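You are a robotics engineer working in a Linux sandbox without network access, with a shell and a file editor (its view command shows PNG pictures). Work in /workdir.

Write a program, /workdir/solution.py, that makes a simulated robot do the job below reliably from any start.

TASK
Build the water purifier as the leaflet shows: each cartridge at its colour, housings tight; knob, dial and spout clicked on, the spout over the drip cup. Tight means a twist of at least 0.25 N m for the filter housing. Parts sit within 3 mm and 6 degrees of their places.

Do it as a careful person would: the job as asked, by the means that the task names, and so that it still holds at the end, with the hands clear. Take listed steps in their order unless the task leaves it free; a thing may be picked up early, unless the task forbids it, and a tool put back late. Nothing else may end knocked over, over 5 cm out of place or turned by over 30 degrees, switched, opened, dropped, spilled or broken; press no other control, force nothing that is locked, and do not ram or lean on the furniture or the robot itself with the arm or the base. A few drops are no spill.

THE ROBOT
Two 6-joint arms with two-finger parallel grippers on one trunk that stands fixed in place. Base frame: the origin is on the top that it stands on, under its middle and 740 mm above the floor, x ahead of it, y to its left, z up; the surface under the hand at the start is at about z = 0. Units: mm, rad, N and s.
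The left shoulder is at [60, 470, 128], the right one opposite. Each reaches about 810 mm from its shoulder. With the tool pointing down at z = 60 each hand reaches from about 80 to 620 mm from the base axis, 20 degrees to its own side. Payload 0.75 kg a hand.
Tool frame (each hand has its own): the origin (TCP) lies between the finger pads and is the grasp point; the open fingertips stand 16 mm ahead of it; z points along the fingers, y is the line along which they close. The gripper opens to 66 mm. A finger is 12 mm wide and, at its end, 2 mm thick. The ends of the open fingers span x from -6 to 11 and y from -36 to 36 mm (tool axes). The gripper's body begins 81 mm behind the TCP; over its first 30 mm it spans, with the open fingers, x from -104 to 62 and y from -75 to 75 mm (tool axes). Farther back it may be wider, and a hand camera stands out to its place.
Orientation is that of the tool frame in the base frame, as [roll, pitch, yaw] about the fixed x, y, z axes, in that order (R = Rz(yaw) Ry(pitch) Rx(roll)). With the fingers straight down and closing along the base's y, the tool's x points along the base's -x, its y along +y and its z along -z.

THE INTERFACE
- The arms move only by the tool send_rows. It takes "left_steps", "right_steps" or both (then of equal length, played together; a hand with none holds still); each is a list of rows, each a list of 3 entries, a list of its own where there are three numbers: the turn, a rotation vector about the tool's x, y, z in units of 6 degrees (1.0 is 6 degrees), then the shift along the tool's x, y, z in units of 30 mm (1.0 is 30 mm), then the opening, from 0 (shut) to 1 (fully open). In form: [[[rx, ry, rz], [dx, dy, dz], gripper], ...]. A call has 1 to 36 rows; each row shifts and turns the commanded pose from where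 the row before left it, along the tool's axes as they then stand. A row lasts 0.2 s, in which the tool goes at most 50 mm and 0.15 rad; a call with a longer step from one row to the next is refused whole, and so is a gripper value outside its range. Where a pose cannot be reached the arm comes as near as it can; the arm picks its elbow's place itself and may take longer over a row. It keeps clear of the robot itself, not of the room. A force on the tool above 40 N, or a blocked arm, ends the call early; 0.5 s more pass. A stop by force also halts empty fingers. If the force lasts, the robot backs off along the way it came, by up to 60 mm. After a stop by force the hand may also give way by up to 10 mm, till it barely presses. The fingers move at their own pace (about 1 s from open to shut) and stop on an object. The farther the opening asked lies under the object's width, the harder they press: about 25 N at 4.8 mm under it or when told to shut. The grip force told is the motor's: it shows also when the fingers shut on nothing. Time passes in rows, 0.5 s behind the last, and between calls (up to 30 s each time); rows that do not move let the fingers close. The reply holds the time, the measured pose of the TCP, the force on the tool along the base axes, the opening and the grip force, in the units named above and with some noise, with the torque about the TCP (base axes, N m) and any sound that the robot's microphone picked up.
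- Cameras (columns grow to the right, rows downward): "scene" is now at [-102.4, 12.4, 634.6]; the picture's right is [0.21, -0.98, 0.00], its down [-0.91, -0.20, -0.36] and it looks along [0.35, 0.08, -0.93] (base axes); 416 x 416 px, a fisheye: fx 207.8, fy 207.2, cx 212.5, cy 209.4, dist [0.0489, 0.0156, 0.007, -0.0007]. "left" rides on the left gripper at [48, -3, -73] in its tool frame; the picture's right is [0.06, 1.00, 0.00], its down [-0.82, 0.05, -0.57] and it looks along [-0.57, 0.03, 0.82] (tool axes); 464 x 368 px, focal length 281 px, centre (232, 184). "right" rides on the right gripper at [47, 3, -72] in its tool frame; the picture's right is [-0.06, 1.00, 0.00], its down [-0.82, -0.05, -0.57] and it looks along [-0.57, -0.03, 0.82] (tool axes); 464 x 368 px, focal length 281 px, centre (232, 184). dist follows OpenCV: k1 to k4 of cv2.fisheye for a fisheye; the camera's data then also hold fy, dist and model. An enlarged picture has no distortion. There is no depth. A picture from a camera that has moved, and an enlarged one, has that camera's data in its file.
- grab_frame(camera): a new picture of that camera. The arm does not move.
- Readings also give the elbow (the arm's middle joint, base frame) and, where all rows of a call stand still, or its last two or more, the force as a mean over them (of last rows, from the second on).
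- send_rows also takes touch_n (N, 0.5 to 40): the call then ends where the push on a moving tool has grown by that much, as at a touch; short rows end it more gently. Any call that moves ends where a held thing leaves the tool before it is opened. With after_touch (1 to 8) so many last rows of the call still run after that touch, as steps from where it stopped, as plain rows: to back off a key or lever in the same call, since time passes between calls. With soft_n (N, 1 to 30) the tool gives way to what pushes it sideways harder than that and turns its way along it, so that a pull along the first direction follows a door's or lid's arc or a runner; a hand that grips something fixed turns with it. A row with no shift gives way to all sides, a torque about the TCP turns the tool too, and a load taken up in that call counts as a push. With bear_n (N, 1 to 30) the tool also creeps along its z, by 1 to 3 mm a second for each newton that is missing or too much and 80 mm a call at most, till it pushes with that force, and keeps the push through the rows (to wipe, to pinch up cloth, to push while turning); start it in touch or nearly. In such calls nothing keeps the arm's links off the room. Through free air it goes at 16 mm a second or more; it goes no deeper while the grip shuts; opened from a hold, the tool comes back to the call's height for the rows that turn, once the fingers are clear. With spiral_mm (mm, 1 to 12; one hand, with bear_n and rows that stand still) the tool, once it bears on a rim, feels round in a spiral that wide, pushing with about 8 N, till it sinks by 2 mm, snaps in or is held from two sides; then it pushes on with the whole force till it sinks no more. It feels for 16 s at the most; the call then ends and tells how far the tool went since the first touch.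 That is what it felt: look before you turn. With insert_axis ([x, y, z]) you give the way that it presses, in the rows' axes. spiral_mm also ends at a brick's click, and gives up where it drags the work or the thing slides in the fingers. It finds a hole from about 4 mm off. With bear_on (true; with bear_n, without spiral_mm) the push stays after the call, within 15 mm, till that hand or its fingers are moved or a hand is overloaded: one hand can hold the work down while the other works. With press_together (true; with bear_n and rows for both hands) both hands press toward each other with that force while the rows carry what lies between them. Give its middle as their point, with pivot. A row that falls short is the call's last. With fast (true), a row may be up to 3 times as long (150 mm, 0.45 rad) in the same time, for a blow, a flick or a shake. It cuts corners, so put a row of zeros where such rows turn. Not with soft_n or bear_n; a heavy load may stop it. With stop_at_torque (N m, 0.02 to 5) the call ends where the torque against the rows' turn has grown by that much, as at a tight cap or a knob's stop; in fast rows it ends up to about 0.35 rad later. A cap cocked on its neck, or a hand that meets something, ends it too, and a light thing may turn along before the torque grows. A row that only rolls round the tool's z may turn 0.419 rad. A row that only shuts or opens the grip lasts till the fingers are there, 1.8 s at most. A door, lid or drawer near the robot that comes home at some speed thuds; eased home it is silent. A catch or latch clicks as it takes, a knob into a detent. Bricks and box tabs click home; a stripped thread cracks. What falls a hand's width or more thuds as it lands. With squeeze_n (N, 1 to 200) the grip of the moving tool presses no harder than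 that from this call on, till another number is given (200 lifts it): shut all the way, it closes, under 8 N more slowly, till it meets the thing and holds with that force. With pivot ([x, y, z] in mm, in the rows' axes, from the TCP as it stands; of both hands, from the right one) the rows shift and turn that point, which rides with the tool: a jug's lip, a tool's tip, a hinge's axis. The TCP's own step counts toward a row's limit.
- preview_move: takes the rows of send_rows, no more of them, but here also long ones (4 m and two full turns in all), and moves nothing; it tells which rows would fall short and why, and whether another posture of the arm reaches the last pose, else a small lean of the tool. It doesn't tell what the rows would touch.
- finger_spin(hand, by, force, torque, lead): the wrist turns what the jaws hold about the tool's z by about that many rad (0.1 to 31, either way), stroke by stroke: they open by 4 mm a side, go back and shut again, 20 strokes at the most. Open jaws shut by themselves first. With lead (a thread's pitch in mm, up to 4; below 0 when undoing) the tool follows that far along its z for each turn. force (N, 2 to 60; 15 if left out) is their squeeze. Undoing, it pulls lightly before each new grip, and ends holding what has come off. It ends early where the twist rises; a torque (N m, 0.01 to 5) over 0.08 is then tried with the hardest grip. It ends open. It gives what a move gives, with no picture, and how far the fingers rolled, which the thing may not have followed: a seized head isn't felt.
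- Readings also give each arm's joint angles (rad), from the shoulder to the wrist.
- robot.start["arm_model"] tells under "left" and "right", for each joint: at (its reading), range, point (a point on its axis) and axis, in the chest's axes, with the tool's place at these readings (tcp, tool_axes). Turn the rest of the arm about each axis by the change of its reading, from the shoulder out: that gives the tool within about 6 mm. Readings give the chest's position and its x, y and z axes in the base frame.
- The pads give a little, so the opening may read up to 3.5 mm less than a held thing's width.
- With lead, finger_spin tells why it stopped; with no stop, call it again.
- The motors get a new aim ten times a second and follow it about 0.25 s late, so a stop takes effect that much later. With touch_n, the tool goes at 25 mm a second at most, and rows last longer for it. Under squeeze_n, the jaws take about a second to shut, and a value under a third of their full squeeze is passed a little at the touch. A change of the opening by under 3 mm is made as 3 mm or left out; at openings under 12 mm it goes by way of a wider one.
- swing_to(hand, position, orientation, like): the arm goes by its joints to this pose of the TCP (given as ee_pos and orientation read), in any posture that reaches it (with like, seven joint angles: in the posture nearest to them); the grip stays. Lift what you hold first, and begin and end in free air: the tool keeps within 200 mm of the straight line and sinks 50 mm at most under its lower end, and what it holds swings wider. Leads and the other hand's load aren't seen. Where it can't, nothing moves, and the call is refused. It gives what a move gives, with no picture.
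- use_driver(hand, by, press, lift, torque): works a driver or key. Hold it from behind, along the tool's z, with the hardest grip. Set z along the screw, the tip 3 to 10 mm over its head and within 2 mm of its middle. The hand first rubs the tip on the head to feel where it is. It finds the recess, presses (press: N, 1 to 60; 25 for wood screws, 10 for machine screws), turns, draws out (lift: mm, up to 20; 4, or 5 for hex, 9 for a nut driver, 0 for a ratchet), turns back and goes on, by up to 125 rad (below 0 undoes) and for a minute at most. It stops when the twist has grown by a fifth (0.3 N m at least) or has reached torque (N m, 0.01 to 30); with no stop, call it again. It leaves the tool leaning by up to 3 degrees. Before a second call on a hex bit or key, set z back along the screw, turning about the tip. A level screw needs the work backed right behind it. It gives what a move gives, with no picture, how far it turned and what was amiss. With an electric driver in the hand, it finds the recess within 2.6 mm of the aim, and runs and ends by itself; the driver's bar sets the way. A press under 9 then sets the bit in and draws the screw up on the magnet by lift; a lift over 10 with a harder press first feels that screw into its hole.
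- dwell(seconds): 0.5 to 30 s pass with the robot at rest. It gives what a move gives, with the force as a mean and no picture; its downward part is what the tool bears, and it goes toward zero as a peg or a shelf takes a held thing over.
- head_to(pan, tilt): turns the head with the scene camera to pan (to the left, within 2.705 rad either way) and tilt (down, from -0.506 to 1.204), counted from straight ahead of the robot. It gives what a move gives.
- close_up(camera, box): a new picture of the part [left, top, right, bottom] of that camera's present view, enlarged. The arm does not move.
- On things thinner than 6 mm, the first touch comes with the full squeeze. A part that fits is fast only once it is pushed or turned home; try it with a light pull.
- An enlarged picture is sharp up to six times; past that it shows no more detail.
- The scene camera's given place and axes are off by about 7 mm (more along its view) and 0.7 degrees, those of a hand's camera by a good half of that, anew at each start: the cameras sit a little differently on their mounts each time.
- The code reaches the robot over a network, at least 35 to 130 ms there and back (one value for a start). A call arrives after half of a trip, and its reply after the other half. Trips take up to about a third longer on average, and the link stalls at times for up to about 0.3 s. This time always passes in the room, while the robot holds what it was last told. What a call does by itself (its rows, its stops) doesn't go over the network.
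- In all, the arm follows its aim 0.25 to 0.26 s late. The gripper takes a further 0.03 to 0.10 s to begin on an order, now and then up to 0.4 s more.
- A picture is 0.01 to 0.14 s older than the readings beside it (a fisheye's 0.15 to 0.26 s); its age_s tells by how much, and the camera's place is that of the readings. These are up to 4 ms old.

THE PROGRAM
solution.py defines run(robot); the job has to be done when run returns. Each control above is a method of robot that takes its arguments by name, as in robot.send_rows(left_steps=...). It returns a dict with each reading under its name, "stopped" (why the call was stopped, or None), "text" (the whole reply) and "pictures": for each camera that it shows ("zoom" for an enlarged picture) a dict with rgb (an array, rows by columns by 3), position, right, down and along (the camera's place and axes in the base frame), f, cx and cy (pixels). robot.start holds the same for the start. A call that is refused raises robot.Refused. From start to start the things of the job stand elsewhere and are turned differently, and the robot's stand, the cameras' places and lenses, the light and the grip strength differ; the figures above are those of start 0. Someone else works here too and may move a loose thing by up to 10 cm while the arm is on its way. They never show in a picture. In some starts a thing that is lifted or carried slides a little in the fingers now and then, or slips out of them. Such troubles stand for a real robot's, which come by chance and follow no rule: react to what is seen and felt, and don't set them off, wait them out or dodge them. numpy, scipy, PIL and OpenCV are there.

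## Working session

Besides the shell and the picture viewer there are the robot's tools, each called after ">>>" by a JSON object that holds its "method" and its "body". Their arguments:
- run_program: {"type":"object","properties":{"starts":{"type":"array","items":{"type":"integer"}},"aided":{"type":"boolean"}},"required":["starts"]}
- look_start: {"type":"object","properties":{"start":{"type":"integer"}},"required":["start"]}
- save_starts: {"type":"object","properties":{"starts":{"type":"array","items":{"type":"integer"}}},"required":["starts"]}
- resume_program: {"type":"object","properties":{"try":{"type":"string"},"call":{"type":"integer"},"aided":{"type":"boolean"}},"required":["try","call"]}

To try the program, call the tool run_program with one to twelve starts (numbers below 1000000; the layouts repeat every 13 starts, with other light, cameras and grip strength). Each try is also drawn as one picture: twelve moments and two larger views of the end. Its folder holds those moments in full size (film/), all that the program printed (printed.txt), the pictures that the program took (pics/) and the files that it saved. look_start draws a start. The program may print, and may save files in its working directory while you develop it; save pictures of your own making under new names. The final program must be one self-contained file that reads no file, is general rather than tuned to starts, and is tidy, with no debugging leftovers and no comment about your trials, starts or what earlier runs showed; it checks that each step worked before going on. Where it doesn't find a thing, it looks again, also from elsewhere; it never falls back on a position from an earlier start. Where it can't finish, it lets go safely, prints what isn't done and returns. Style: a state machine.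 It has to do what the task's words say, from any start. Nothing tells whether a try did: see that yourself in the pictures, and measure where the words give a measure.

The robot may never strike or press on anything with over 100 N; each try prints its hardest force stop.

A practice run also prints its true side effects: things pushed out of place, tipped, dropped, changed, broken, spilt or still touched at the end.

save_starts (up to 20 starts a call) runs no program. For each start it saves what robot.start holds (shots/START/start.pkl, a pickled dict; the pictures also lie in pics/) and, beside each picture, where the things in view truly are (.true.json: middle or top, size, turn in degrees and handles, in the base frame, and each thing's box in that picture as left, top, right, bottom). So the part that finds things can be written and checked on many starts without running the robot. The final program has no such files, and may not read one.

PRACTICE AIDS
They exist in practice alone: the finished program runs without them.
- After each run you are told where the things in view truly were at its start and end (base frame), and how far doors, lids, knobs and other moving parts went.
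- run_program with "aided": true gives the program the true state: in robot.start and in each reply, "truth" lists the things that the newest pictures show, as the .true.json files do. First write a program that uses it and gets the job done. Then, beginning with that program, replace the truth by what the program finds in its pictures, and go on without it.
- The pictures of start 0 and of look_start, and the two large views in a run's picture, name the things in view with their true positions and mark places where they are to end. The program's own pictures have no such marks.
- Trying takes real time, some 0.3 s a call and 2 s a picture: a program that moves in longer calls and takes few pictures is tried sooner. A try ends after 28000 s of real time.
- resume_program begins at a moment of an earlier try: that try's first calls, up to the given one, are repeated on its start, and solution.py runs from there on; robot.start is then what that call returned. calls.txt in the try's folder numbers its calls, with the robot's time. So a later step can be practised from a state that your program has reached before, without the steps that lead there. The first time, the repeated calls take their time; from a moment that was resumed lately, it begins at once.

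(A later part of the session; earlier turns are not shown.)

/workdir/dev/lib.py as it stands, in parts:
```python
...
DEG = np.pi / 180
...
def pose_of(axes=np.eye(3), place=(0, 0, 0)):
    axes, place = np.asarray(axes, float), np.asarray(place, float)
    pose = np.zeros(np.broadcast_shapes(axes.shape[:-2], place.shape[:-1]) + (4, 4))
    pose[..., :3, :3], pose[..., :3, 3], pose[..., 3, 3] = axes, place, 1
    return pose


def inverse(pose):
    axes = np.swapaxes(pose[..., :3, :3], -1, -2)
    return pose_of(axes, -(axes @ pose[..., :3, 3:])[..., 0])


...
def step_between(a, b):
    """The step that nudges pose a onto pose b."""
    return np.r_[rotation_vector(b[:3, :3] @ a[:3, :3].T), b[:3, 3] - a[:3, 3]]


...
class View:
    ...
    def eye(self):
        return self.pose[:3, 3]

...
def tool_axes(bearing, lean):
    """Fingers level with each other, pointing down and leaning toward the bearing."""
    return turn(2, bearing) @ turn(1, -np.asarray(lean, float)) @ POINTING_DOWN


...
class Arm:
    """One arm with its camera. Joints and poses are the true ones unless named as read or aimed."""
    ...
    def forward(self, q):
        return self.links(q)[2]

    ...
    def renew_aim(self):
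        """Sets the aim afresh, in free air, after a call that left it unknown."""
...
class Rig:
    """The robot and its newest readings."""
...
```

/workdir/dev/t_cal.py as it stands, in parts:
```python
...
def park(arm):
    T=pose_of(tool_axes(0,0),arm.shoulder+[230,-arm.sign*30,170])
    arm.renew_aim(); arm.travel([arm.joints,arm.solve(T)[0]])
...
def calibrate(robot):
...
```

```bash
cd /workdir; cat dev/src/50_planning.py dev/src/60_survey.py dev/t_cal.py dev/t1.py dev/dbg.py dev/build.py dev/mont.py
```

```text
# ---------------------------------------------------------------- planning

def clearance(points, solids, limit=60.0):
    """The least distance of each set of points (..., n, 3) from the solids, up to the limit."""
    least = np.full(points.shape[:-2], limit)
    flat = points.reshape(-1, 3)
    if not len(flat):
        return least
    low, high = flat.min(0) - limit, flat.max(0) + limit
    for solid in solids:
        middle, size = solid.pose[:3, 3], np.linalg.norm(solid.half)
        if np.all(middle + size > low) and np.all(middle - size < high):
            least = np.minimum(least, solid.distance(points).min(-1))
    return least


def surface_points(shape):
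    """Points over the outside of a shape's cylinders."""
    points = []
    for solid in shape.solids:
        radius, half = solid.half
        rings = grid(np.arange(10) * 36 * DEG, np.linspace(-half, half, 2 + int(half / 10)))
        points.append(carry(solid.pose, np.c_[radius * np.cos(rings[:, 0]), radius * np.sin(rings[:, 0]), rings[:, 1]]))
    return np.concatenate(points)


def spread_over(poses, points):
    return points @ np.swapaxes(poses[..., :3, :3], -1, -2) + poses[..., None, :3, 3]


def arm_clearance(arm, q, points, solids):
    """Room of the hand's points and of the arm's links from the solids and the table."""
    elbow, wrist, tool = arm.links(q)
    hand = spread_over(tool, points)
    links = elbow[..., None, :] + np.linspace(0, 1, 8)[:, None] * (wrist - elbow)[..., None, :]
    return np.min([clearance(hand, solids), hand[..., 2].min(-1), clearance(links, solids, 100) - 38], 0)


def plan_path(arm, goal, points, solids, margin=35.0):
    """Corners of a way through joint space that keeps a margin, except near its own ends."""
    start = arm.joints
    ends = np.array([start, goal])
    end_room = arm_clearance(arm, ends, points, solids)
    end_points = spread_over(arm.forward(ends), points[::12])
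    random = np.random.default_rng(0)

    def is_free(a, b):
        q = np.linspace(a, b, 3 + int(np.abs(b - a) @ (45, 45, 30, 16, 16, 9)))
        spots = spread_over(arm.forward(q), points[::12])
        gone = np.linalg.norm(spots[:, None] - end_points, axis=-1).max(-1)
        needed = np.minimum(margin, (end_room - 3 + 0.25 * np.maximum(gone - 20, 0)).min(1))
        return np.all(arm_clearance(arm, q, points, solids) >= needed)

    def raised(q, up, back):
        pose = arm.forward(q)
        inward = unit((arm.shoulder - pose[:3, 3]) * (1, 1, 0))
        lifted, room = arm.solve(shifted(pose, up * UP + back * inward))
        return lifted if room > 0 and np.abs(lifted - q).max() < 1.2 else q - np.array([0, up / 520, 0, 0, 0, 0])

    if is_free(start, goal):
        return [start, goal]
    lifts = [(0, 0), (50, 0), (100, 0), (100, 50), (160, 0), (170, 70), (240, 50), (300, 100)]
    exits = [[(up, q) for up, back in lifts for q in [raised(end, up, back)] if not up or is_free(end, q)]
             for end in ends]
    for _, a, b in sorted(((i + j, a, b) for i, a in exits[0] for j, b in exits[1]), key=lambda way: way[0]):
        if is_free(a, b):
            return [start, a, b, goal]
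    trees = [[[end, q] for _, q in found] for end, found in zip(ends, exits)]
    for attempt in range(500):
        grown, other = trees[attempt % 2], trees[1 - attempt % 2]
        branch = grown[random.integers(len(grown))]
        q = branch[-1] + random.normal((0, -0.1, 0, 0, 0, 0), (0.15, 0.15, 0.2, 0.2, 0.25, 0.4))
        if arm.solve(arm.forward(q))[1] < 0 or q[4] < 0.3 or not is_free(branch[-1], q):
            continue
        grown.append(branch + [q])
        for far in sorted(other, key=lambda way: way[-1][1])[:2]:
            if is_free(q, far[-1]):
                way = grown[-1] + far[::-1]
                return way[::-1] if attempt % 2 else way
    if margin > 12:
        return plan_path(arm, goal, points, solids, margin / 2)
    raise Trouble("no free way for the arm")


# ------------------------------------------------------------- head camera

def fisheye_pixels(picture, points):
    c = carry(inverse(camera_pose(picture)), points)
    angle = np.arctan2(np.hypot(c[:, 0], c[:, 1]), c[:, 2])
    bent = angle * np.polyval([*picture["dist"][::-1], 1], angle ** 2)
    return (picture["cx"], picture["cy"]) + unit(c[:, :2]) * bent[:, None] * (picture["f"], picture["fy"])


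class HeadCamera:
    """Joins enlarged pictures into one view that looks straight down from the head."""
    area = np.array([(-20.0, -720.0), (720.0, 660.0)])
    tile = 340.0

    def __init__(self, rig):
        self.rig = rig
        self.correction = np.eye(4)
        self.turn_to(0.0, 1.0)

    def turn_to(self, pan, tilt):
        self.rig.take(self.rig.robot.head_to(pan=pan, tilt=tilt))
        self.rig.take(self.rig.robot.dwell(seconds=0.5))
        self.wide = self.rig.robot.grab_frame(camera="scene")["pictures"]["scene"]

    def look(self, area=None):
        low, high = self.area if area is None else np.clip(area, *self.area)
        camera = camera_pose(self.wide) @ self.correction
        eye = camera[:3, 3]
        size = np.ceil(high - low).astype(int)[::-1]
        overhead = pose_of(np.array([[0, -1, 0], [-1, 0, 0], [0, 0, -1]]), eye)
        centre = (high - eye[:2])[::-1]
        pixels = grid(np.arange(size[1]) + 0.5, np.arange(size[0]) + 0.5).reshape(size[1], size[0], 2)
        table = np.dstack([high - pixels, np.zeros(size[::-1])]).astype(np.float32)
        total, weights = np.zeros((size[1], size[0], 3), np.float32), np.zeros((size[1], size[0], 1), np.float32)
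        counts = np.ceil((high - low) / (self.tile * 1.1)).astype(int)
        half = (high - low) / counts / 2
        middles = low + half * (1 + 2 * grid(*map(np.arange, counts)))
        for middle in middles[np.argsort(np.abs(middles[:, 1]) + 0.01 * middles[:, 0])]:
            corners = np.c_[middle + (half + 25) * grid((-1, 0, 1), (-1, 0, 1)), np.zeros(9)]
            outline = fisheye_pixels(self.wide, corners)
            side = min(np.ptp(outline, axis=0).max(), 300)
            corner = np.clip((outline.min(0) + outline.max(0) - side) / 2, 0, self.wide["rgb"].shape[0] - side)
            window = np.round(np.r_[corner, corner + side]).astype(int).tolist()
            picture = self.rig.robot.close_up(camera="scene", box=window)["pictures"]["zoom"]
            tile = View(picture["rgb"], picture["f"], (picture["cx"], picture["cy"]), camera)
            spots = tile.project(table)[0].astype(np.float32)
            colours = cv2.remap(tile.rgb, spots - 0.5, None, cv2.INTER_CUBIC)
            border = np.minimum(spots, np.subtract(tile.rgb.shape[1::-1], spots)).min(-1, keepdims=True)
            weight = (np.clip(border - 3, 0, 60) ** 2).astype(np.float32)
            shared = (weight[..., 0] > 0) & (weights[..., 0] > 0)
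            if shared.sum() > 500:
                colours *= np.median((total[shared] / weights[shared] + 1) / (colours[shared] + 1), axis=0)
            total += colours * weight
            weights += weight
        free = cv2.erode((weights[..., 0] > 0).astype(np.float32), np.ones((7, 7)))
        return View(total / np.maximum(weights, 1e-6), eye[2], centre, overhead, free)


def find_base(view):
    """The purifier's base in an overhead view, by its likeness to a white slab with labels and heads."""
    cell = 3.0
    grey = cv2.resize(view.rgb.min(2), None, fx=1 / cell, fy=1 / cell, interpolation=cv2.INTER_AREA)
    grey = cv2.copyMakeBorder(grey, 40, 40, 40, 40, cv2.BORDER_CONSTANT, value=float(np.median(grey)))
    spots = -grid(span(62, 1), span(62, 1)) * cell * (1 - BASE.deck / view.eye[2])
    found = []
    for yaw in np.arange(0, 360, 4) * DEG:
        p = spots @ turn(2, yaw)[:2, :2]
        shade = np.where((np.abs(p) < BASE.half).all(1), 1.0, 0.45)
        for head in BASE.heads:
            shade[np.linalg.norm(p - head[:2], axis=1) < 25] = 0.5
        for label in BASE.labels[1:]:
            shade[(np.abs(p - label[:2]) < (33, 8)).all(1)] = 0.2
        near = (np.abs(p) < np.add(BASE.half, 12)).all(1)
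        pattern = ((shade - shade[near].mean()) * near).reshape(125, 125).astype(np.float32)
        likeness = cv2.matchTemplate(grey, pattern, cv2.TM_CCORR)
        row, column = np.unravel_index(likeness.argmax(), likeness.shape)
        ray = view.rays((np.array([column, row]) + 62.5 - 40) * cell)
        place = view.eye + ray * (BASE.deck - view.eye[2]) / ray[2] - BASE.deck * UP
        found.append((likeness.max(), pose_of(turn(2, yaw), place)))
    found.sort(key=lambda item: -item[0])
    fits = [fit_shape([view], BASE, pose, [0.015, 0.015, 0.1, 20, 20, 8], 9) for _, pose in found[:8]]
    return max(fits, key=lambda fit: fit.found * fit.visible)


def level(pose, height=0.0):
    return pose_of(turn(2, heading(pose)), (*pose[:2, 3], height))


# ------------------------------------------------------------- calibration

class Calibration:
    """Finds the offsets of the joints and the cameras' true places from sightings of the
    purifier's base and of the fingers."""
    arm_spread = np.array([0.02, 0.006, 0.006, 0.06, 0.04, 0.06, 0.007, 0.007, 0.007, 4, 4, 6])
    head_spread = np.array([0.012, 0.012, 0.012, 7, 7, 10])
    slack = np.array([0.003, 0.003, 0.003, 0.5, 0.5, 0.5])

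    def __init__(self, arms, head, view, fit):
        self.arms, self.head = arms, head
        self.head_camera = camera_pose(head.wide)
        self.sightings = []
        self.first_base = self.base = level(fit.pose)
        self.state = np.zeros(33)
        self.add(None, None, self.head_camera @ head.correction, fit)

    def add(self, arm, joints, camera, fit):
        """Notes a fit: of the base, or of the fingers if an arm but no joints are given."""
        lever = np.eye(6)
        lever[3:, :3] = -np.cross(np.eye(3), fit.pose[:3, 3] - carry(camera, UP * 150))
        doubt = np.linalg.inv(fit.information / 4 + np.diag([1, 1, 1, 1e-4, 1e-4, 1e-4]))
        if joints is not None:
            doubt += lever @ np.diag(self.slack ** 2) @ lever.T
        whiten = np.linalg.inv(np.linalg.cholesky(doubt))
        self.sightings.append((arm, joints, camera, fit.pose, whiten))

    def unpack(self, state):
        per_arm = {arm: state[12 * i:12 * i + 12] * self.arm_spread for i, arm in enumerate(self.arms)}
        return ({arm: x[:6] for arm, x in per_arm.items()},
                {arm: nudged(arm.told_mount, x[6:]) for arm, x in per_arm.items()},
                nudged(self.head_camera, state[24:30] * self.head_spread),
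                nudged(self.first_base, np.r_[0, 0, state[30] * 0.1, state[31:] * 40, 0]))

    def misses(self, state):
        offsets, mounts, head, base = self.unpack(state)
        misses = [state]
        for arm, joints, camera, seen, whiten in self.sightings:
            if arm is None:
                relative = inverse(head) @ base
            elif joints is None:
                relative = inverse(mounts[arm])
            else:
                relative = inverse(arm.forward(joints + offsets[arm]) @ mounts[arm]) @ base
            miss = whiten @ step_between(seen, camera @ relative)
            misses.append(miss / (1 + miss @ miss / 40) ** 0.3)
        return np.concatenate(misses)

    def solve(self):
        self.state = least_squares(self.misses, self.state, max_nfev=12).x
        offsets, mounts, head, self.base = self.unpack(self.state)
        for arm in self.arms:
            arm.offsets, arm.mount = offsets[arm], mounts[arm]
        self.head.correction = inverse(self.head_camera) @ head

    def see_fingers(self, arm):
        picture = arm.rig.robot.grab_frame(camera=arm.side)["pictures"][arm.side]
        view = View(picture["rgb"], picture["f"], (picture["cx"], picture["cy"]), arm.mount)
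        fingers = Fingers(arm.opening)
        guesses = pose_of(place=grid(span(14, 1.5), span(12, 1.5), span(18, 2)))
        fits = [fit_shape([view], fingers, pose, [0.007] * 3 + [6] * 3, 3, expected=np.eye(4))
                for pose in best_poses(view, fingers, guesses, 2.0, 3, 3)]
        fit = max(fits, key=lambda fit: fit.found)
        if fit.found > 0.7:
            self.add(arm, None, view.pose, fit)
        return fit.found > 0.7

    def see_base(self, arm, doubt):
        """Looks at the base from where the arm is; doubt is how far off (rad) the camera may point."""
        view = arm.look()
        turns = grid(span(doubt, 0.015), span(doubt, 0.015), span(doubt, 0.035)) @ view.pose[:3, :3].T
        about = pose_of(place=view.eye - 60 * view.pose[:3, 2])
        guesses = about @ pose_of(rotation(turns)) @ inverse(about) @ self.base
        fits = [fit_shape([view], BASE, pose, [0.1] * 3 + [20] * 3, 7)
                for pose in best_poses(view, BASE, guesses, 2.0, 3, 6)]
        fit = max(fits, key=lambda fit: fit.found * fit.visible)
        good = fit.found > 0.6 and fit.visible > 0.25
        if good:
            self.add(arm, arm.read_joints, view.pose, fit)
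            self.solve()
        return good


import pickle, time, sys
LOG=open('log.txt','w',buffering=1)
np.set_printoptions(precision=2,suppress=True,linewidth=220)
def say(*a): print(*a,file=LOG)
def park(arm):
    T=pose_of(tool_axes(0,0),arm.shoulder+[230,-arm.sign*30,170])
    arm.renew_aim(); arm.travel([arm.joints,arm.solve(T)[0]])
def keep(v): return dict(rgb=v.rgb.clip(0,255).astype('u1'),f=v.f,c=v.centre,pose=v.pose,free=v.free.astype('u1'))
def calibrate(robot):
    rig=Rig(robot); t0=time.time()
    for a in rig.arms: park(a)
    head=HeadCamera(rig); v=head.look(); fit=find_base(v); say('base',fit.pose[:3,3],heading(fit.pose)/DEG,fit.found,fit.visible,time.time()-t0)
    cal=Calibration(rig.arms,head,v,fit)
    for a in rig.arms: say('fingers',cal.see_fingers(a))
    cal.solve()
    for a in rig.arms:
        n=0
        for lean,roll,dist,u in ((0.2,0,260,0),(0.1,1.3,210,-50),(0.1,-1.3,210,50),(-0.55,2.6,220,0),(-0.55,-2.6,220,0),(0.45,0,240,0),(-0.2,0,260,0)):
            X=carry(cal.base,[u,0,24]); az=np.arctan2(*(X-a.shoulder)[1::-1])
            for extra in (0,.15,.3,.45,.6):
                R=turn(2,az)@turn(1,-extra)@turn(2,-az)@tool_axes(az+roll,lean)
                T=pose_of(R,X-R@(a.mount[:3,3]+a.mount[:3,:3]@unit(np.array([0,-.2,1]))*dist))
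                q,room=a.solve(T)
                if room>0.05 and carry(T,hand_points(66))[:,2].min()>110: break
            else: say('skip',lean,roll); continue
            solids=[s.placed(cal.base) for s in BASE.solids]+[box((150,-650,0),(650,-90,140))]
            a.travel(plan_path(a,q,hand_points(66),solids))
            ok=cal.see_base(a,[.16,.08,.05][min(n,2)]); n+=ok
            say(a.side,ok,extra,a.offsets*100,step_between(a.told_mount,a.mount)*[100,100,100,1,1,1],cal.base[:2,3],heading(cal.base)/DEG,round(time.time()-t0),rig.reading['t'])
        T=pose_of(tool_axes(0,0),a.shoulder+[230,-a.sign*30,170]); a.travel(plan_path(a,a.solve(T)[0],hand_points(66),solids))
    say('miss',np.linalg.norm(cal.misses(cal.state)[33:].reshape(-1,6),axis=1),cal.state[24:30])
    return rig,head,cal
def run(robot):
    rig,head,cal=calibrate(robot)
    truth=robot.start['truth']
    out={'scene':keep(head.look()),'views':[],'base':cal.base}
    out['truth']=truth=robot.grab_frame(camera='scene')['truth']
    solids=[s.placed(cal.base) for s in BASE.solids]+[cylinder(max(t['size'][:2] if t['tilt']<45 else t['size'])/2+5,0,t['foot_top_z'][1],t['centre'][:2]) for t in truth if 'base' not in t['name']]
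    items=[(t['name'],np.array(t['centre']),max(t['size'])) for t in truth if 'base' not in t['name']]
    items+=[('b',carry(cal.base,p+[0,0,10]),60) for p in (BASE.heads[1],BASE.knob_post,BASE.stub,BASE.seat)]
    for a in rig.arms:
        for name,X,size in items:
            if min(rig.arms,key=lambda b:np.linalg.norm(b.shoulder-X)) is not a: continue
            az=np.arctan2(*(X-a.shoulder)[1::-1])
            for lean,roll in ((0.0,0),(0.55,0)):
                for dist in (190,230,280):
                    R=tool_axes(az+roll,lean+(dist-190)/400); T=pose_of(R,X-R@(a.mount[:3,3]+a.mount[:3,:3]@unit(np.array([0,-.3,1]))*dist))
                    q,room=a.solve(T)
                    if room>0.05 and arm_clearance(a,q,hand_points(66),solids)>25 and T[0,3]<480: break
                else: continue
                try: a.travel(plan_path(a,q,hand_points(66),solids))
                except Trouble as e: say(e); continue
                errs=[round(float(a.settle(T,tries=0)),1)]
                if lean==0:
                    for k in range(5):
                        errs.append(round(float(a.settle(T,.5,tries=1)),1))
                        if errs[-1]<.5: break
                say(name,errs)
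                out['views'].append((name,X,keep(a.look()),keep(a.look(X,np.clip(dist*368/281/size/1.5,1,5)))))
        T=pose_of(tool_axes(0,0),a.shoulder+[230,-a.sign*30,170]); a.travel(plan_path(a,a.solve(T)[0],hand_points(66),solids))
    pickle.dump(out,open('log.pkl','wb'))
import pickle,glob,json,sys,time
from lib import *
from mont import mont
np.set_printoptions(precision=2,suppress=True,linewidth=220)
def pic_pose(p): return pose_of(Rotation.from_matrix(np.stack([p['right'],p['down'],p['along']],1)).as_matrix(),p['position'])
def tool_pose(r,h): return pose_of(Rotation.from_euler('xyz',r[h+'_orientation']).as_matrix(),r[h+'_ee_pos'])
def overlay(view,items,scale=2,crop=None,gamma=1.0,mask=False):
    im=(255*(np.clip(view.rgb,0,255)/255)**gamma).astype('u1')
    if mask: im[...,1]=np.where(view.free<.5,im[...,1]//2+60,im[...,1])
    im=cv2.resize(im,None,fx=scale,fy=scale,interpolation=cv2.INTER_CUBIC); us=[]
    for k,(shape,pose) in enumerate(items):
        e=shape.edges(carry(inverse(pose),view.eye)); u,z=view.project(carry(pose,e[:,:3])); us.append(u)
        for a,w in zip(u,e[:,9]):
            if abs(a).max()<5000: cv2.circle(im,tuple(((a*scale-.5)*8).astype(int).tolist()),6,(255,0,0) if w>.9 else (0,255,0),-1,cv2.LINE_AA,3)
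    if crop:
        u=np.concatenate(us)*scale; c=((u.min(0)+u.max(0))/2); 
        im=cv2.getRectSubPix(im,(crop,crop),tuple(np.round(c)+.5*(1-crop%2)))
    return im
import glob,sys
src=''.join(open(f).read() for f in sorted(glob.glob('/workdir/dev/src/*.py')))
open('/workdir/dev/lib.py','w').write(src)
if len(sys.argv)>1:
    extra=''.join('\n\n'+open(f).read() for f in sys.argv[1:] if f!='final')
    open('/workdir/solution.py','w').write(src.rstrip()+'\n'+extra)
import sys,glob
from PIL import Image, ImageDraw
def mont(fs,cols=4,out='/tmp/a.png',scale=1.0,label=True):
    ims=[Image.open(f).convert('RGB') if isinstance(f,str) else (Image.fromarray(f) if not isinstance(f,Image.Image) else f) for f in fs]
    if scale!=1: ims=[m.resize((int(m.width*scale),int(m.height*scale)),Image.LANCZOS) for m in ims]
    w=max(m.width for m in ims);h=max(m.height for m in ims)
    cols=min(cols,len(ims))
    W=Image.new('RGB',(w*cols,h*((len(ims)+cols-1)//cols)))
    d=ImageDraw.Draw(W)
    for i,m in enumerate(ims):
        W.paste(m,((i%cols)*w,(i//cols)*h))
        if label: d.text(((i%cols)*w+2,(i//cols)*h+2),fs[i].split('/')[-1][:-4] if isinstance(fs[i],str) else str(i),fill=(255,255,0))
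    W.save(out)
if __name__=='__main__':
    mont(sys.argv[3:],int(sys.argv[1]),scale=float(sys.argv[2]))
```

```bash
cd /workdir/runs/009_start8; ls; cat log.txt | cut -c1-220; head -c 6000 calls.txt; wc calls.txt
```

```text
calls.txt
film
film.png
log.txt
pics
printed.txt
solution.py
base [264.54  39.43  -8.79] -179.45943503089822 0.8234732004053137 1.0 20.79427719116211
fingers True
fingers True
left True 0 [ 0.64  0.33  0.25 -4.66 -0.45  2.88] [-0.11 -0.06 -0.35 -4.19  0.66 -1.91] [268.88  48.42] -179.4918237925023 29 15.4
left True 0 [ 1.4   0.62  0.28 -5.   -1.    3.97] [-0.11  0.09 -0.37 -4.27  0.63 -2.08] [267.57  47.15] -179.2940220589237 35 19.0
left True 0 [ 1.37  0.7   0.27 -5.36 -1.34  4.06] [-0.04  0.4  -0.34 -4.48  0.71 -2.24] [268.69  46.73] -179.37758464384163 42 24.6
left True 0 [ 1.11  0.75  0.22 -5.35 -1.32  3.71] [ 0.06  0.38 -0.3  -4.44  0.81 -2.27] [269.55  47.21] -179.470456913318 49 32.1
left True 0 [ 1.06  0.77  0.21 -5.19 -1.21  3.58] [ 0.04  0.18 -0.32 -4.26  0.79 -2.28] [269.25  47.38] -179.4577232129938 62 42.2
left True 0 [ 1.35  0.77  0.19 -5.12 -1.31  4.13] [ 0.15  0.27 -0.25 -4.31  0.93 -2.39] [268.07  46.13] -179.3497716637317 69 47.7
left True 0 [ 1.33  0.76  0.21 -5.14 -1.28  4.08] [ 0.12  0.27 -0.27 -4.31  0.88 -2.44] [268.15  46.4 ] -179.3550194927615 73 50.5
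right True 0 [-2.21  0.51  0.37  0.54  2.3  -1.64] [ 0.25  0.12 -0.22  0.4  -4.26  1.76] [266.14  45.47] -179.60541862973207 81 58.0
right True 0 [-1.53  0.31  0.62  0.28  2.42 -0.24] [ 0.42  0.13 -0.16  0.4  -4.1   1.72] [264.12  44.7 ] -179.94639659448058 85 61.6
right True 0 [-1.36  0.17  0.66 -0.02  2.48  0.2 ] [ 0.2   0.17 -0.26  0.38 -4.33  1.69] [263.92  44.51] -179.94865604568977 89 66.0
right True 0 [-1.31  0.11  0.67 -0.08  2.46  0.38] [ 0.11  0.25 -0.31  0.33 -4.44  1.66] [263.91  44.54] -179.9600406459141 91 67.1
right True 0 [-1.32  0.08  0.7  -0.08  2.43  0.44] [ 0.06  0.26 -0.34  0.31 -4.5   1.67] [263.92  44.57] -179.96644748098723 94 69.0
right True 0 [-1.33  0.05  0.73 -0.09  2.4   0.49] [ 0.01  0.27 -0.37  0.3  -4.56  1.69] [263.95  44.62] -179.97389047945393 96 70.2
right True 0.15 [-1.38  0.35  0.22 -0.03  2.67  0.46] [ 0.09  0.27 -0.35  0.29 -4.49  1.73] [264.26  44.99] 179.99673306300548 98 71.6
miss [ 0.21  1.12  0.56  1.11  2.34  1.66  2.22  2.75  4.96  2.14  2.12  1.66  1.08  1.32  0.99  1.18 10.01] [ 0.81 -0.16 -0.79 -0.27  0.36  0.77]
sealing ring [1.2, 0.6, 0.4]
sealing ring [1.3]
sealing ring [2.2, 1.0, 1.3, 0.4]
sealing ring [0.6]
sealing ring [0.6, 0.7, 1.2, 1.0, 1.5, 1.5]
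spout collar [8.6, 9.0, 9.3, 9.1, 8.0, 7.4]
spout collar [17.4]
drip grille [19.1, 12.8, 10.2, 5.2, 3.6, 1.0]
drip grille [0.8]
b [84.1, 83.8, 83.7, 83.5, 83.3, 83.3]
b [73.2]
b [104.5, 109.1, 102.5, 106.1, 104.7, 107.4]
b [70.1]
1 0.8 s swing_to
2 3.7 s send_rows
3 4.5 s swing_to
4 7.4 s send_rows
5 8.5 s head_to
6 9.6 s dwell
7 9.6 s grab_frame
8 9.7 s close_up
9 9.9 s close_up
10 10.0 s close_up
11 10.2 s close_up
12 10.3 s close_up
13 10.5 s close_up
14 10.7 s close_up
15 10.8 s close_up
16 11.8 s grab_frame
17 12.0 s grab_frame
18 15.4 s send_rows
19 15.4 s grab_frame
20 19.0 s send_rows
21 19.0 s grab_frame
22 24.6 s send_rows
23 24.7 s grab_frame
24 32.1 s send_rows
25 32.2 s grab_frame
26 37.4 s send_rows
27 42.2 s send_rows
28 42.2 s grab_frame
29 47.7 s send_rows
30 47.8 s grab_frame
31 50.5 s send_rows
32 50.5 s grab_frame
33 54.3 s send_rows
34 58.0 s send_rows
35 58.1 s grab_frame
36 61.6 s send_rows
37 61.7 s grab_frame
38 66.0 s send_rows
39 66.0 s grab_frame
40 67.1 s send_rows
41 67.2 s grab_frame
42 68.3 s send_rows
43 69.0 s send_rows
44 69.1 s grab_frame
45 70.2 s send_rows
46 70.3 s grab_frame
47 71.6 s send_rows
48 71.7 s grab_frame
49 72.9 s send_rows
50 72.9 s close_up
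51 73.1 s close_up
52 73.2 s close_up
53 73.4 s close_up
54 73.5 s close_up
55 73.7 s close_up
56 73.8 s close_up
57 74.0 s close_up
58 74.2 s grab_frame
59 76.7 s send_rows
60 77.5 s send_rows
61 78.2 s send_rows
62 78.3 s grab_frame
63 78.3 s close_up
64 80.3 s send_rows
65 80.3 s grab_frame
66 80.4 s close_up
67 82.4 s send_rows
68 83.1 s send_rows
69 84.1 s send_rows
70 84.8 s send_rows
71 84.9 s grab_frame
72 85.0 s close_up
73 86.9 s send_rows
74 87.0 s grab_frame
75 87.0 s close_up
76 89.0 s send_rows
77 89.7 s send_rows
78 90.5 s send_rows
79 91.3 s send_rows
80 92.0 s send_rows
81 92.8 s send_rows
82 92.8 s grab_frame
83 92.9 s close_up
84 95.3 s send_rows
85 96.0 s send_rows
86 96.8 s send_rows
87 97.5 s send_rows
88 98.3 s send_rows
89 99.1 s send_rows
90 99.1 s grab_frame
91 99.2 s close_up
92 101.2 s send_rows
93 101.2 s grab_frame
94 101.2 s close_up
95 103.8 s send_rows
96 104.6 s send_rows
97 105.3 s send_rows
98 106.1 s send_rows
99 106.9 s send_rows
100 107.6 s send_rows
101 107.7 s grab_frame
102 107.7 s close_up
103 109.7 s send_rows
104 109.8 s grab_frame
105 109.9 s close_up
106 112.5 s send_rows
107 113.3 s send_rows
108 114.0 s send_rows
109 114.8 s send_rows
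110 115.5 s send_rows
111 116.3 s send_rows
112 116.3 s grab_frame
113 116.4 s close_up
114 118.6 s send_rows
115 118.6 s grab_frame
116 118.7 s close_up
117 120.6 s send_rows
118 121.4 s send_rows
119 122.2 s send_rows
120 122.9 s send_rows
121 123.7 s send_rows
122 124.4 s send_rows
123 124.5 s grab_frame
124 124.5 s close_up
125 126.8 s send_rows
126 126.9 s grab_frame
127 126.9 s close_up
128 129.4 s send_rows
129 131.7 s send_rows
130 133.1 s send_rows
 130  520 2646 calls.txt
```

```bash
cd /workdir/dev; cat > t_spy.py <<'EOF'
import pickle, time, sys
LOG=open('log.txt','w',buffering=1)
TXT=open('texts.txt','w',buffering=1)
np.set_printoptions(precision=2,suppress=True,linewidth=220)
def say(*a):
    print(*a,file=LOG); print('#',*a,file=TXT)
class Spy:
    def __init__(s,robot,n=0): s.r=robot; s.n=n; s.start=robot.start; s.Refused=robot.Refused; s.truth=robot.start.get('truth')
    def __getattr__(s,name):
        fn=getattr(s.r,name)
        def call(**kw):
            try: r=fn(**kw)
            except s.Refused as e:
                print('REFUSED',name,e,file=TXT); raise
            s.n+=1
            if r.get('truth'): s.truth=r['truth']
            short={k:(len(v) if k.endswith('steps') else np.round(v,2).tolist() if isinstance(v,(list,float)) else v) for k,v in kw.items()}
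            text=r['text'] if name not in('grab_frame','close_up') else ''
            keep=[l for l in text.split('\n') if not l.startswith(('left_','right_','chest','head pan','t:'))]
            print(s.n,name,short,r.get('t'),'|'.join(keep),file=TXT)
            return r
        return call
EOF
python3 - <<'EOF'
s=open('/workdir/dev/t_cal.py').read()
s=s[s.index('def park'):]
open('/workdir/dev/t_cal.py','w').write(s)
EOF
cat > t2.py <<'EOF'
_follow=Arm.follow
def follow(self,path,**kw):
    r=_follow(self,path,**kw)
    print('   want',np.array(path[-1])-self.offsets,'err(mrad)',(self.joints-path[-1])*1000,'aim-read',(self.aim-self.read_joints)*1000,file=TXT)
    return r
Arm.follow=follow
def run(robot):
    rig,head,cal=calibrate(Spy(robot))
EOF
python3 build.py t_spy.py t_cal.py t2.py
```

```text
(no output)
```

>>> {"method": "run_program", "body": {"starts": [8]}}

```text
start 8: the program ran to its end; ended at 85 s after 50 calls; force stops 0; side effects: none; picture: runs/010_start8/film.png
truly, at the start (base frame, mm): purifier base middle [265.0, 42.0, 28.0], turned -179.0 degrees; sealing ring middle [303.0, 270.0, 17.0], turned -61.0 degrees; sediment cartridge middle [181.0, -259.0, 48.0], turned -74.0 degrees; sealing ring middle [259.0, 348.0, 17.0], turned -61.0 degrees; carbon cartridge middle [310.0, -446.0, 48.0], turned 37.0 degrees; sealing ring middle [215.0, 427.0, 17.0], turned -61.0 degrees; membrane cartridge middle [257.0, -288.0, 48.0], turned -115.0 degrees; spout collar middle [217.0, 168.0, 5.0], turned -49.0 degrees; drip cup middle [215.0, -374.0, 11.0], turned 154.0 degrees; drip grille middle [396.0, 353.0, 5.0], turned -85.0 degrees; filter housing middle [383.0, -158.0, 29.0], turned -57.0 degrees; filter housing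 middle [429.0, -303.0, 29.0], turned 160.0 degrees; filter housing middle [444.0, -401.0, 57.0], turned -96.0 degrees; swan-neck spout middle [251.0, -159.0, 73.0], turned -117.0 degrees; flow knob middle [281.0, -84.0, 10.0], turned 46.0 degrees; month dial middle [127.0, -136.0, 7.0], turned 40.0 degrees
truly, at the end (base frame, mm): purifier base middle [265.0, 42.0, 28.0], turned -179.0 degrees; sealing ring middle [303.0, 270.0, 17.0], turned -61.0 degrees; sediment cartridge middle [181.0, -259.0, 48.0], turned -74.0 degrees; sealing ring middle [259.0, 348.0, 17.0], turned -61.0 degrees; carbon cartridge middle [310.0, -446.0, 48.0], turned 37.0 degrees; sealing ring middle [215.0, 427.0, 17.0], turned -61.0 degrees; membrane cartridge middle [257.0, -288.0, 48.0], turned -115.0 degrees; spout collar middle [217.0, 168.0, 5.0], turned -49.0 degrees; drip cup middle [215.0, -374.0, 11.0], turned 154.0 degrees; drip grille middle [396.0, 353.0, 5.0], turned -85.0 degrees; filter housing middle [383.0, -158.0, 29.0], turned -57.0 degrees; filter housing middle [429.0, -303.0, 29.0], turned 160.0 degrees; filter housing middle [444.0, -401.0, 57.0], turned -96.0 degrees; swan-neck spout middle [251.0, -159.0, 73.0], turned -117.0 degrees; flow knob middle [281.0, -84.0, 10.0], turned 46.0 degrees; month dial middle [127.0, -136.0, 7.0], turned 40.0 degrees
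```

```bash
cd /workdir/runs/010_start8; grep -v "grab_frame\|close_up" texts.txt | cut -c1-420
```

```text
1 swing_to {'hand': 'left', 'position': [322.73, 143.12, 228.1], 'like': [0.89, 0.2, 0.0, 1.31, 0.0, 1.63, 0.89], 'orientation': [-3.14, 0.0, 3.14]} 0.8 
2 send_rows {'left_steps': 12} 3.7 left joints allow a turn about the tool's z of: [2.793, -3.142]
   want [-0.13 -0.39  1.73 -0.    1.81 -0.13] err(mrad) [ 1.25 -4.53  1.88  5.96  1.4  -0.96] aim-read [ -6.25 -11.46  -2.88  -2.28   0.6   -3.04]
3 swing_to {'hand': 'right', 'position': [323.9, -137.34, 227.97], 'like': [0.9, 0.22, 0.0, 1.28, -0.0, 1.63, 0.89], 'orientation': [3.14, 0.0, -3.13]} 4.5 
4 send_rows {'right_steps': 12} 7.4 right joints allow a turn about the tool's z of: [3.142, -2.793]
   want [-0.13 -0.39  1.73  0.    1.81 -0.13] err(mrad) [-3.33 -2.28 -3.67  2.17  2.21 -2.23] aim-read [ -1.67 -13.7    2.67   1.81  -0.21  -1.77]
5 head_to {'pan': 0.0, 'tilt': 1.0} 8.5 
6 dwell {'seconds': 0.5} 9.6 
# base [264.54  39.43  -8.79] -179.45943001314018 0.8235348748124713 1.0 19.32336711883545
# fingers True
# fingers True
18 send_rows {'left_steps': 13} 15.3 left joints allow a turn about the tool's z of: [2.967, -2.967]
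   want [ 1.13 -0.04  1.83 -0.    1.16  0.01] err(mrad) [-2.62  1.25  3.78 -7.45  5.04 -0.26] aim-read [  6.75  -0.61  -6.1   -0.75 -10.02   4.93]
# left True 0 [ 0.55  0.29  0.21 -4.36 -0.32  2.59] [-0.09 -0.05 -0.35 -4.2   0.68 -1.92] [268.36  48.41] -179.47466394533686 25 15.3
20 send_rows {'left_steps': 13} 18.9 left joints allow a turn about the tool's z of: [4.363, -1.571]
   want [ 1.16  0.45  1.24 -0.06  1.44  1.43] err(mrad) [ 0.58  1.76 -4.2   3.19 -2.38 -3.31] aim-read [  5.38  -5.96 -16.77  -6.23  -0.14   8.16]
# left True 0 [ 1.41  0.61  0.21 -4.92 -0.78  4.07] [-0.04 -0.01 -0.34 -4.19  0.71 -2.03] [267.36  47.15] -179.2791414225176 28 18.9
22 send_rows {'left_steps': 24} 24.5 left joints allow a turn about the tool's z of: [1.396, -4.538]
   want [ 1.04  0.28  1.5   0.15  1.35 -1.52] err(mrad) [ 0.73 -0.04  4.51 -2.23 -8.1   6.99] aim-read [ -5.18 -26.21  -6.53   4.95   1.25  -7.83]
# left True 0 [ 1.33  0.7   0.2  -5.27 -1.15  4.09] [-0.01  0.33 -0.32 -4.42  0.76 -2.21] [268.59  46.82] -179.37584760729592 32 24.5
24 send_rows {'left_steps': 33} 32.0 left joints allow a turn about the tool's z of: [5.061, -0.873]
   want [0.91 0.07 1.82 0.53 0.88 2.12] err(mrad) [-1.7   5.61 -6.    0.03  7.38 -5.24] aim-read [ -3.25 -28.01   0.82   4.26  -8.56   7.52]
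# left True 0 [ 1.05  0.79  0.12 -5.26 -1.12  3.63] [ 0.09  0.27 -0.29 -4.36  0.85 -2.24] [269.52  47.31] -179.4777790091861 37 32.0
26 send_rows {'left_steps': 22} 37.3 left joints allow a turn about the tool's z of: [2.967, -3.142]
27 send_rows {'left_steps': 21} 42.0 left joints allow a turn about the tool's z of: [0.698, -5.236]
   want [ 1.28  0.06  1.84 -0.42  0.87 -2.21] err(mrad) [-1.25 -2.86  4.45  5.88 -1.97 -4.07] aim-read [  7.49 -23.24  -5.43  -9.62  -3.99   2.01]
# left True 0 [ 1.12  0.83  0.1  -5.16 -1.1   3.68] [ 0.03  0.09 -0.31 -4.19  0.79 -2.25] [269.02  47.11] -179.4363063369188 44 42.0
29 send_rows {'left_steps': 23} 47.6 left joints allow a turn about the tool's z of: [2.967, -2.967]
   want [ 1.11 -0.2   2.19  0.04  0.71 -0.02] err(mrad) [ 4.79  1.22 -7.42 -5.19  7.21  8.73] aim-read [ -7.68 -20.36   3.33   5.34 -11.91   0.07]
# left True 0 [ 1.39  0.82  0.09 -5.1  -1.22  4.18] [ 0.14  0.17 -0.24 -4.24  0.93 -2.37] [267.95  45.94] -179.33779879719322 49 47.6
31 send_rows {'left_steps': 9} 50.3 left joints allow a turn about the tool's z of: [2.967, -2.967]
   want [ 1.11  0.45  1.05  0.05  1.85 -0.03] err(mrad) [-1.78 -2.4   4.23  1.4  -6.25 -4.45] aim-read [ -4.07  -5.79 -19.13   2.39   2.5   -0.87]
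# left True 0 [ 1.36  0.81  0.15 -5.14 -1.26  4.12] [ 0.12  0.14 -0.27 -4.2   0.88 -2.41] [268.17  46.26] -179.35343268465294 51 50.3
33 send_rows {'left_steps': 14} 54.1 left joints allow a turn about the tool's z of: [2.793, -3.142]
   want [-0.14 -0.4   1.73  0.05  1.82 -0.17] err(mrad) [ 1.55 -2.55 -0.77 -5.2  -2.93  1.66] aim-read [ -6.27 -13.27  -1.08   0.09  -2.44  -3.86]
34 send_rows {'right_steps': 16} 57.9 right joints allow a turn about the tool's z of: [2.967, -2.967]
   want [ 1.21  0.24  1.43 -0.    1.27  0.02] err(mrad) [ 7.9   5.42 -4.75 -7.11  4.52  8.73] aim-read [ -0.57  -8.82   6.32   1.61 -10.07  -3.17]
# right True 0 [-2.09  0.54  0.37  0.43  2.37 -1.47] [ 0.26  0.15 -0.22  0.38 -4.25  1.74] [265.77  45.12] -179.64492502915348 58 57.9
36 send_rows {'right_steps': 12} 61.3 right joints allow a turn about the tool's z of: [4.363, -1.571]
   want [ 1.02  0.81  0.59  0.1   1.7  -1.38] err(mrad) [ -6.53 -13.85  34.13   4.4  -20.13  -8.85] aim-read [ -1.67   3.16 -45.23   3.07  17.42   0.3 ]
# right True 0 [-1.57  0.37  0.58  0.37  2.53 -0.44] [ 0.54  0.06 -0.09  0.44 -3.96  1.78] [264.11  44.49] -179.93278694296976 61 61.3
38 send_rows {'right_steps': 21} 65.7 right hand out of reach, approached as far as the arm can: row 17 (row 17: the arm would meet the robot's body; short by 10.0 mm and 0.122 rad)|right joints allow a turn about the tool's z of: [2.094, -3.84]
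   want [ 1.42  0.65  0.87 -0.1   1.57  1.43] err(mrad) [ -87.26   41.2   -55.84   43.35   28.93 -619.05] aim-read [ 93.63 -66.31  50.73 -46.96 -27.64 624.69]
# right True 0 [-1.39  0.19  0.67  0.05  2.49  0.04] [ 0.25  0.13 -0.24  0.4  -4.28  1.73] [263.97  44.37] -179.93489333307014 64 65.7
40 send_rows {'right_steps': 32} 67.1 right hand out of reach, approached as far as the arm can: row 2 (row 2: the arm would meet the robot's body; short by 1.0 mm and 0.052 rad)|right joints allow a turn about the tool's z of: [2.269, 0.0]
   want [ 1.36  0.29  1.51 -0.43  0.91 -2.26] err(mrad) [ -23.14  396.13 -683.07  374.14  683.66 2884.54] aim-read [   39.25  -426.04   687.97  -387.75  -692.37 -2876.89]
# right True 0 [-1.35  0.11  0.7  -0.05  2.51  0.22] [ 0.15  0.16 -0.29  0.37 -4.4   1.74] [263.88  44.29] -179.93396738129175 66 67.1
42 send_rows {'right_steps': 20} 71.6 right hand out of reach, approached as far as the arm can: row 18 (row 18: joint 6 at its end (1 is at the shoulder); short by 1.0 mm and 0.122 rad)|right joints allow a turn about the tool's z of: [0.0, -6.109]
43 send_rows {'right_steps': 20} 72.4 right hand out of reach, approached as far as the arm can: row 1 (row 1: joint 6 at its end (1 is at the shoulder); short by 1.0 mm and 0.14 rad)|right joints allow a turn about the tool's z of: [0.0, -6.109]
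   want [1.03 0.32 1.46 0.43 0.94 2.24] err(mrad) [ 255.09    2.76   64.85 -573.77 -152.54  811.03] aim-read [-238.72  -43.16  -49.95  558.16  133.82 -805.38]
# right True 0 [-1.35  0.35  0.14  0.08  2.77  0.12] [ 0.4   0.58 -0.12  0.1  -4.07  1.68] [263.67  44.27] -179.99130911726655 70 72.4
45 send_rows {'right_steps': 28} 73.7 right hand out of reach, approached as far as the arm can: row 1 (row 1: joint 6 at its end (1 is at the shoulder); short by 16.0 mm and 0.122 rad)|right joints allow a turn about the tool's z of: [0.0, -6.109]
   want [ 1.23  0.06  1.87 -0.01  0.73  0.03] err(mrad) [  59.05  267.27 -338.86 -126.91   45.94 3026.99] aim-read [  -52.68  -284.72   343.76   113.3    -54.65 -3031.34]
# right True 0 [-1.38  0.43 -0.02  0.21  2.82  0.03] [ 0.57  0.78 -0.   -0.05 -3.85  1.68] [263.49  44.24] 179.9685440914574 71 73.7
47 send_rows {'right_steps': 22} 75.1 right hand out of reach, approached as far as the arm can: row 1 (row 1: joint 6 at its end (1 is at the shoulder); short by 4.0 mm and 0.122 rad)|right joints allow a turn about the tool's z of: [0.0, -6.109]
48 send_rows {'right_steps': 22} 80.0 right joints allow a turn about the tool's z of: [2.793, -3.142]
   want [ 1.22  0.61  0.77 -0.    1.78  0.02] err(mrad) [ -50.77 -136.15  243.45  139.47 -191.81  186.69] aim-read [  47.14  104.29 -244.55 -135.09  179.1  -209.04]
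# right True 0.15 [-1.31  0.4   0.01  0.15  2.91  0.28] [ 0.51  0.88 -0.04 -0.1  -3.93  1.64] [263.14  44.19] 179.88365267721232 78 80.0
50 send_rows {'right_steps': 17} 84.5 right joints allow a turn about the tool's z of: [3.142, -2.793]
   want [-0.12 -0.4   1.73 -0.    1.78 -0.13] err(mrad) [-322.54 -356.36  402.61   51.     75.68  -96.89] aim-read [ 328.91  326.01 -397.71  -64.61  -78.39   64.54]
# miss [0.22 1.17 1.18 1.42 2.07 1.36 2.12 2.96 4.96 2.1  2.39 3.08 2.23 2.28 2.73 2.71 2.65] [ 0.8  -0.14 -0.95 -0.42  0.34  0.78]
```

```bash
cd /workdir/dev; cat > t2.py <<'EOF'
def run(robot):
    rig=Rig(robot); L,R=rig.arms
    park(L); R.renew_aim()
    here=R.forward(R.aim)
    def rows(poses):
        out=[]
        for a,b in zip(poses,poses[1:]):
            s=step_between(np.eye(4),inverse(a)@b); out.append([(s[:3]/6/DEG).tolist(),(s[3:]/30).tolist(),1.0])
        return out
    for z in (20,120,250):
        for b,y in ((np.pi,0),(np.pi,-40),(np.pi,-80),(np.pi,-120),(np.pi/2,0)):
            poses=[here,pose_of(tool_axes(np.pi/2,0),(260,-100,z))]+[pose_of(tool_axes(b,0),(x,y,z)) for x in 230-6*np.arange(35)]
            t=robot.preview_move(right_steps=rows(poses))['text']
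            say(z,b,y,t[:300].replace('\n','|'))
        for x in (60,20,-20,-60,-100):
            poses=[here,pose_of(tool_axes(np.pi/2,0),(230,-280,z))]+[pose_of(tool_axes(np.pi/2,0),(x,y,z)) for y in -280+6*np.arange(35)]
            t=robot.preview_move(right_steps=rows(poses))['text']
            say(z,'x',x,t[:300].replace('\n','|'))
EOF
python3 build.py t_spy.py t_cal.py t2.py
```

```text
(no output)
```

>>> {"method": "run_program", "body": {"starts": [8]}}

```text
start 8: the program ran to its end; ended at 6 s after 33 calls; force stops 0; side effects: none; picture: runs/011_start8/film.png
truly, at the start (base frame, mm): purifier base middle [265.0, 42.0, 28.0], turned -179.0 degrees; sealing ring middle [303.0, 270.0, 17.0], turned -61.0 degrees; sediment cartridge middle [181.0, -259.0, 48.0], turned -74.0 degrees; sealing ring middle [259.0, 348.0, 17.0], turned -61.0 degrees; carbon cartridge middle [310.0, -446.0, 48.0], turned 37.0 degrees; sealing ring middle [215.0, 427.0, 17.0], turned -61.0 degrees; membrane cartridge middle [257.0, -288.0, 48.0], turned -115.0 degrees; spout collar middle [217.0, 168.0, 5.0], turned -49.0 degrees; drip cup middle [215.0, -374.0, 11.0], turned 154.0 degrees; drip grille middle [396.0, 353.0, 5.0], turned -85.0 degrees; filter housing middle [383.0, -158.0, 29.0], turned -57.0 degrees; filter housing middle [429.0, -303.0, 29.0], turned 160.0 degrees; filter housing middle [444.0, -401.0, 57.0], turned -96.0 degrees; swan-neck spout middle [251.0, -159.0, 73.0], turned -117.0 degrees; flow knob middle [281.0, -84.0, 10.0], turned 46.0 degrees; month dial middle [127.0, -136.0, 7.0], turned 40.0 degrees
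truly, at the end (base frame, mm): purifier base middle [265.0, 42.0, 28.0], turned -179.0 degrees; sealing ring middle [303.0, 270.0, 17.0], turned -61.0 degrees; sediment cartridge middle [181.0, -259.0, 48.0], turned -74.0 degrees; sealing ring middle [259.0, 348.0, 17.0], turned -61.0 degrees; carbon cartridge middle [310.0, -446.0, 48.0], turned 37.0 degrees; sealing ring middle [215.0, 427.0, 17.0], turned -61.0 degrees; membrane cartridge middle [257.0, -288.0, 48.0], turned -115.0 degrees; spout collar middle [217.0, 168.0, 5.0], turned -49.0 degrees; drip cup middle [215.0, -374.0, 11.0], turned 154.0 degrees; drip grille middle [396.0, 353.0, 5.0], turned -85.0 degrees; filter housing middle [383.0, -158.0, 29.0], turned -57.0 degrees; filter housing middle [429.0, -303.0, 29.0], turned 160.0 degrees; filter housing middle [444.0, -401.0, 57.0], turned -96.0 degrees; swan-neck spout middle [251.0, -159.0, 73.0], turned -117.0 degrees; flow knob middle [281.0, -84.0, 10.0], turned 46.0 degrees; month dial middle [127.0, -136.0, 7.0], turned 40.0 degrees
```

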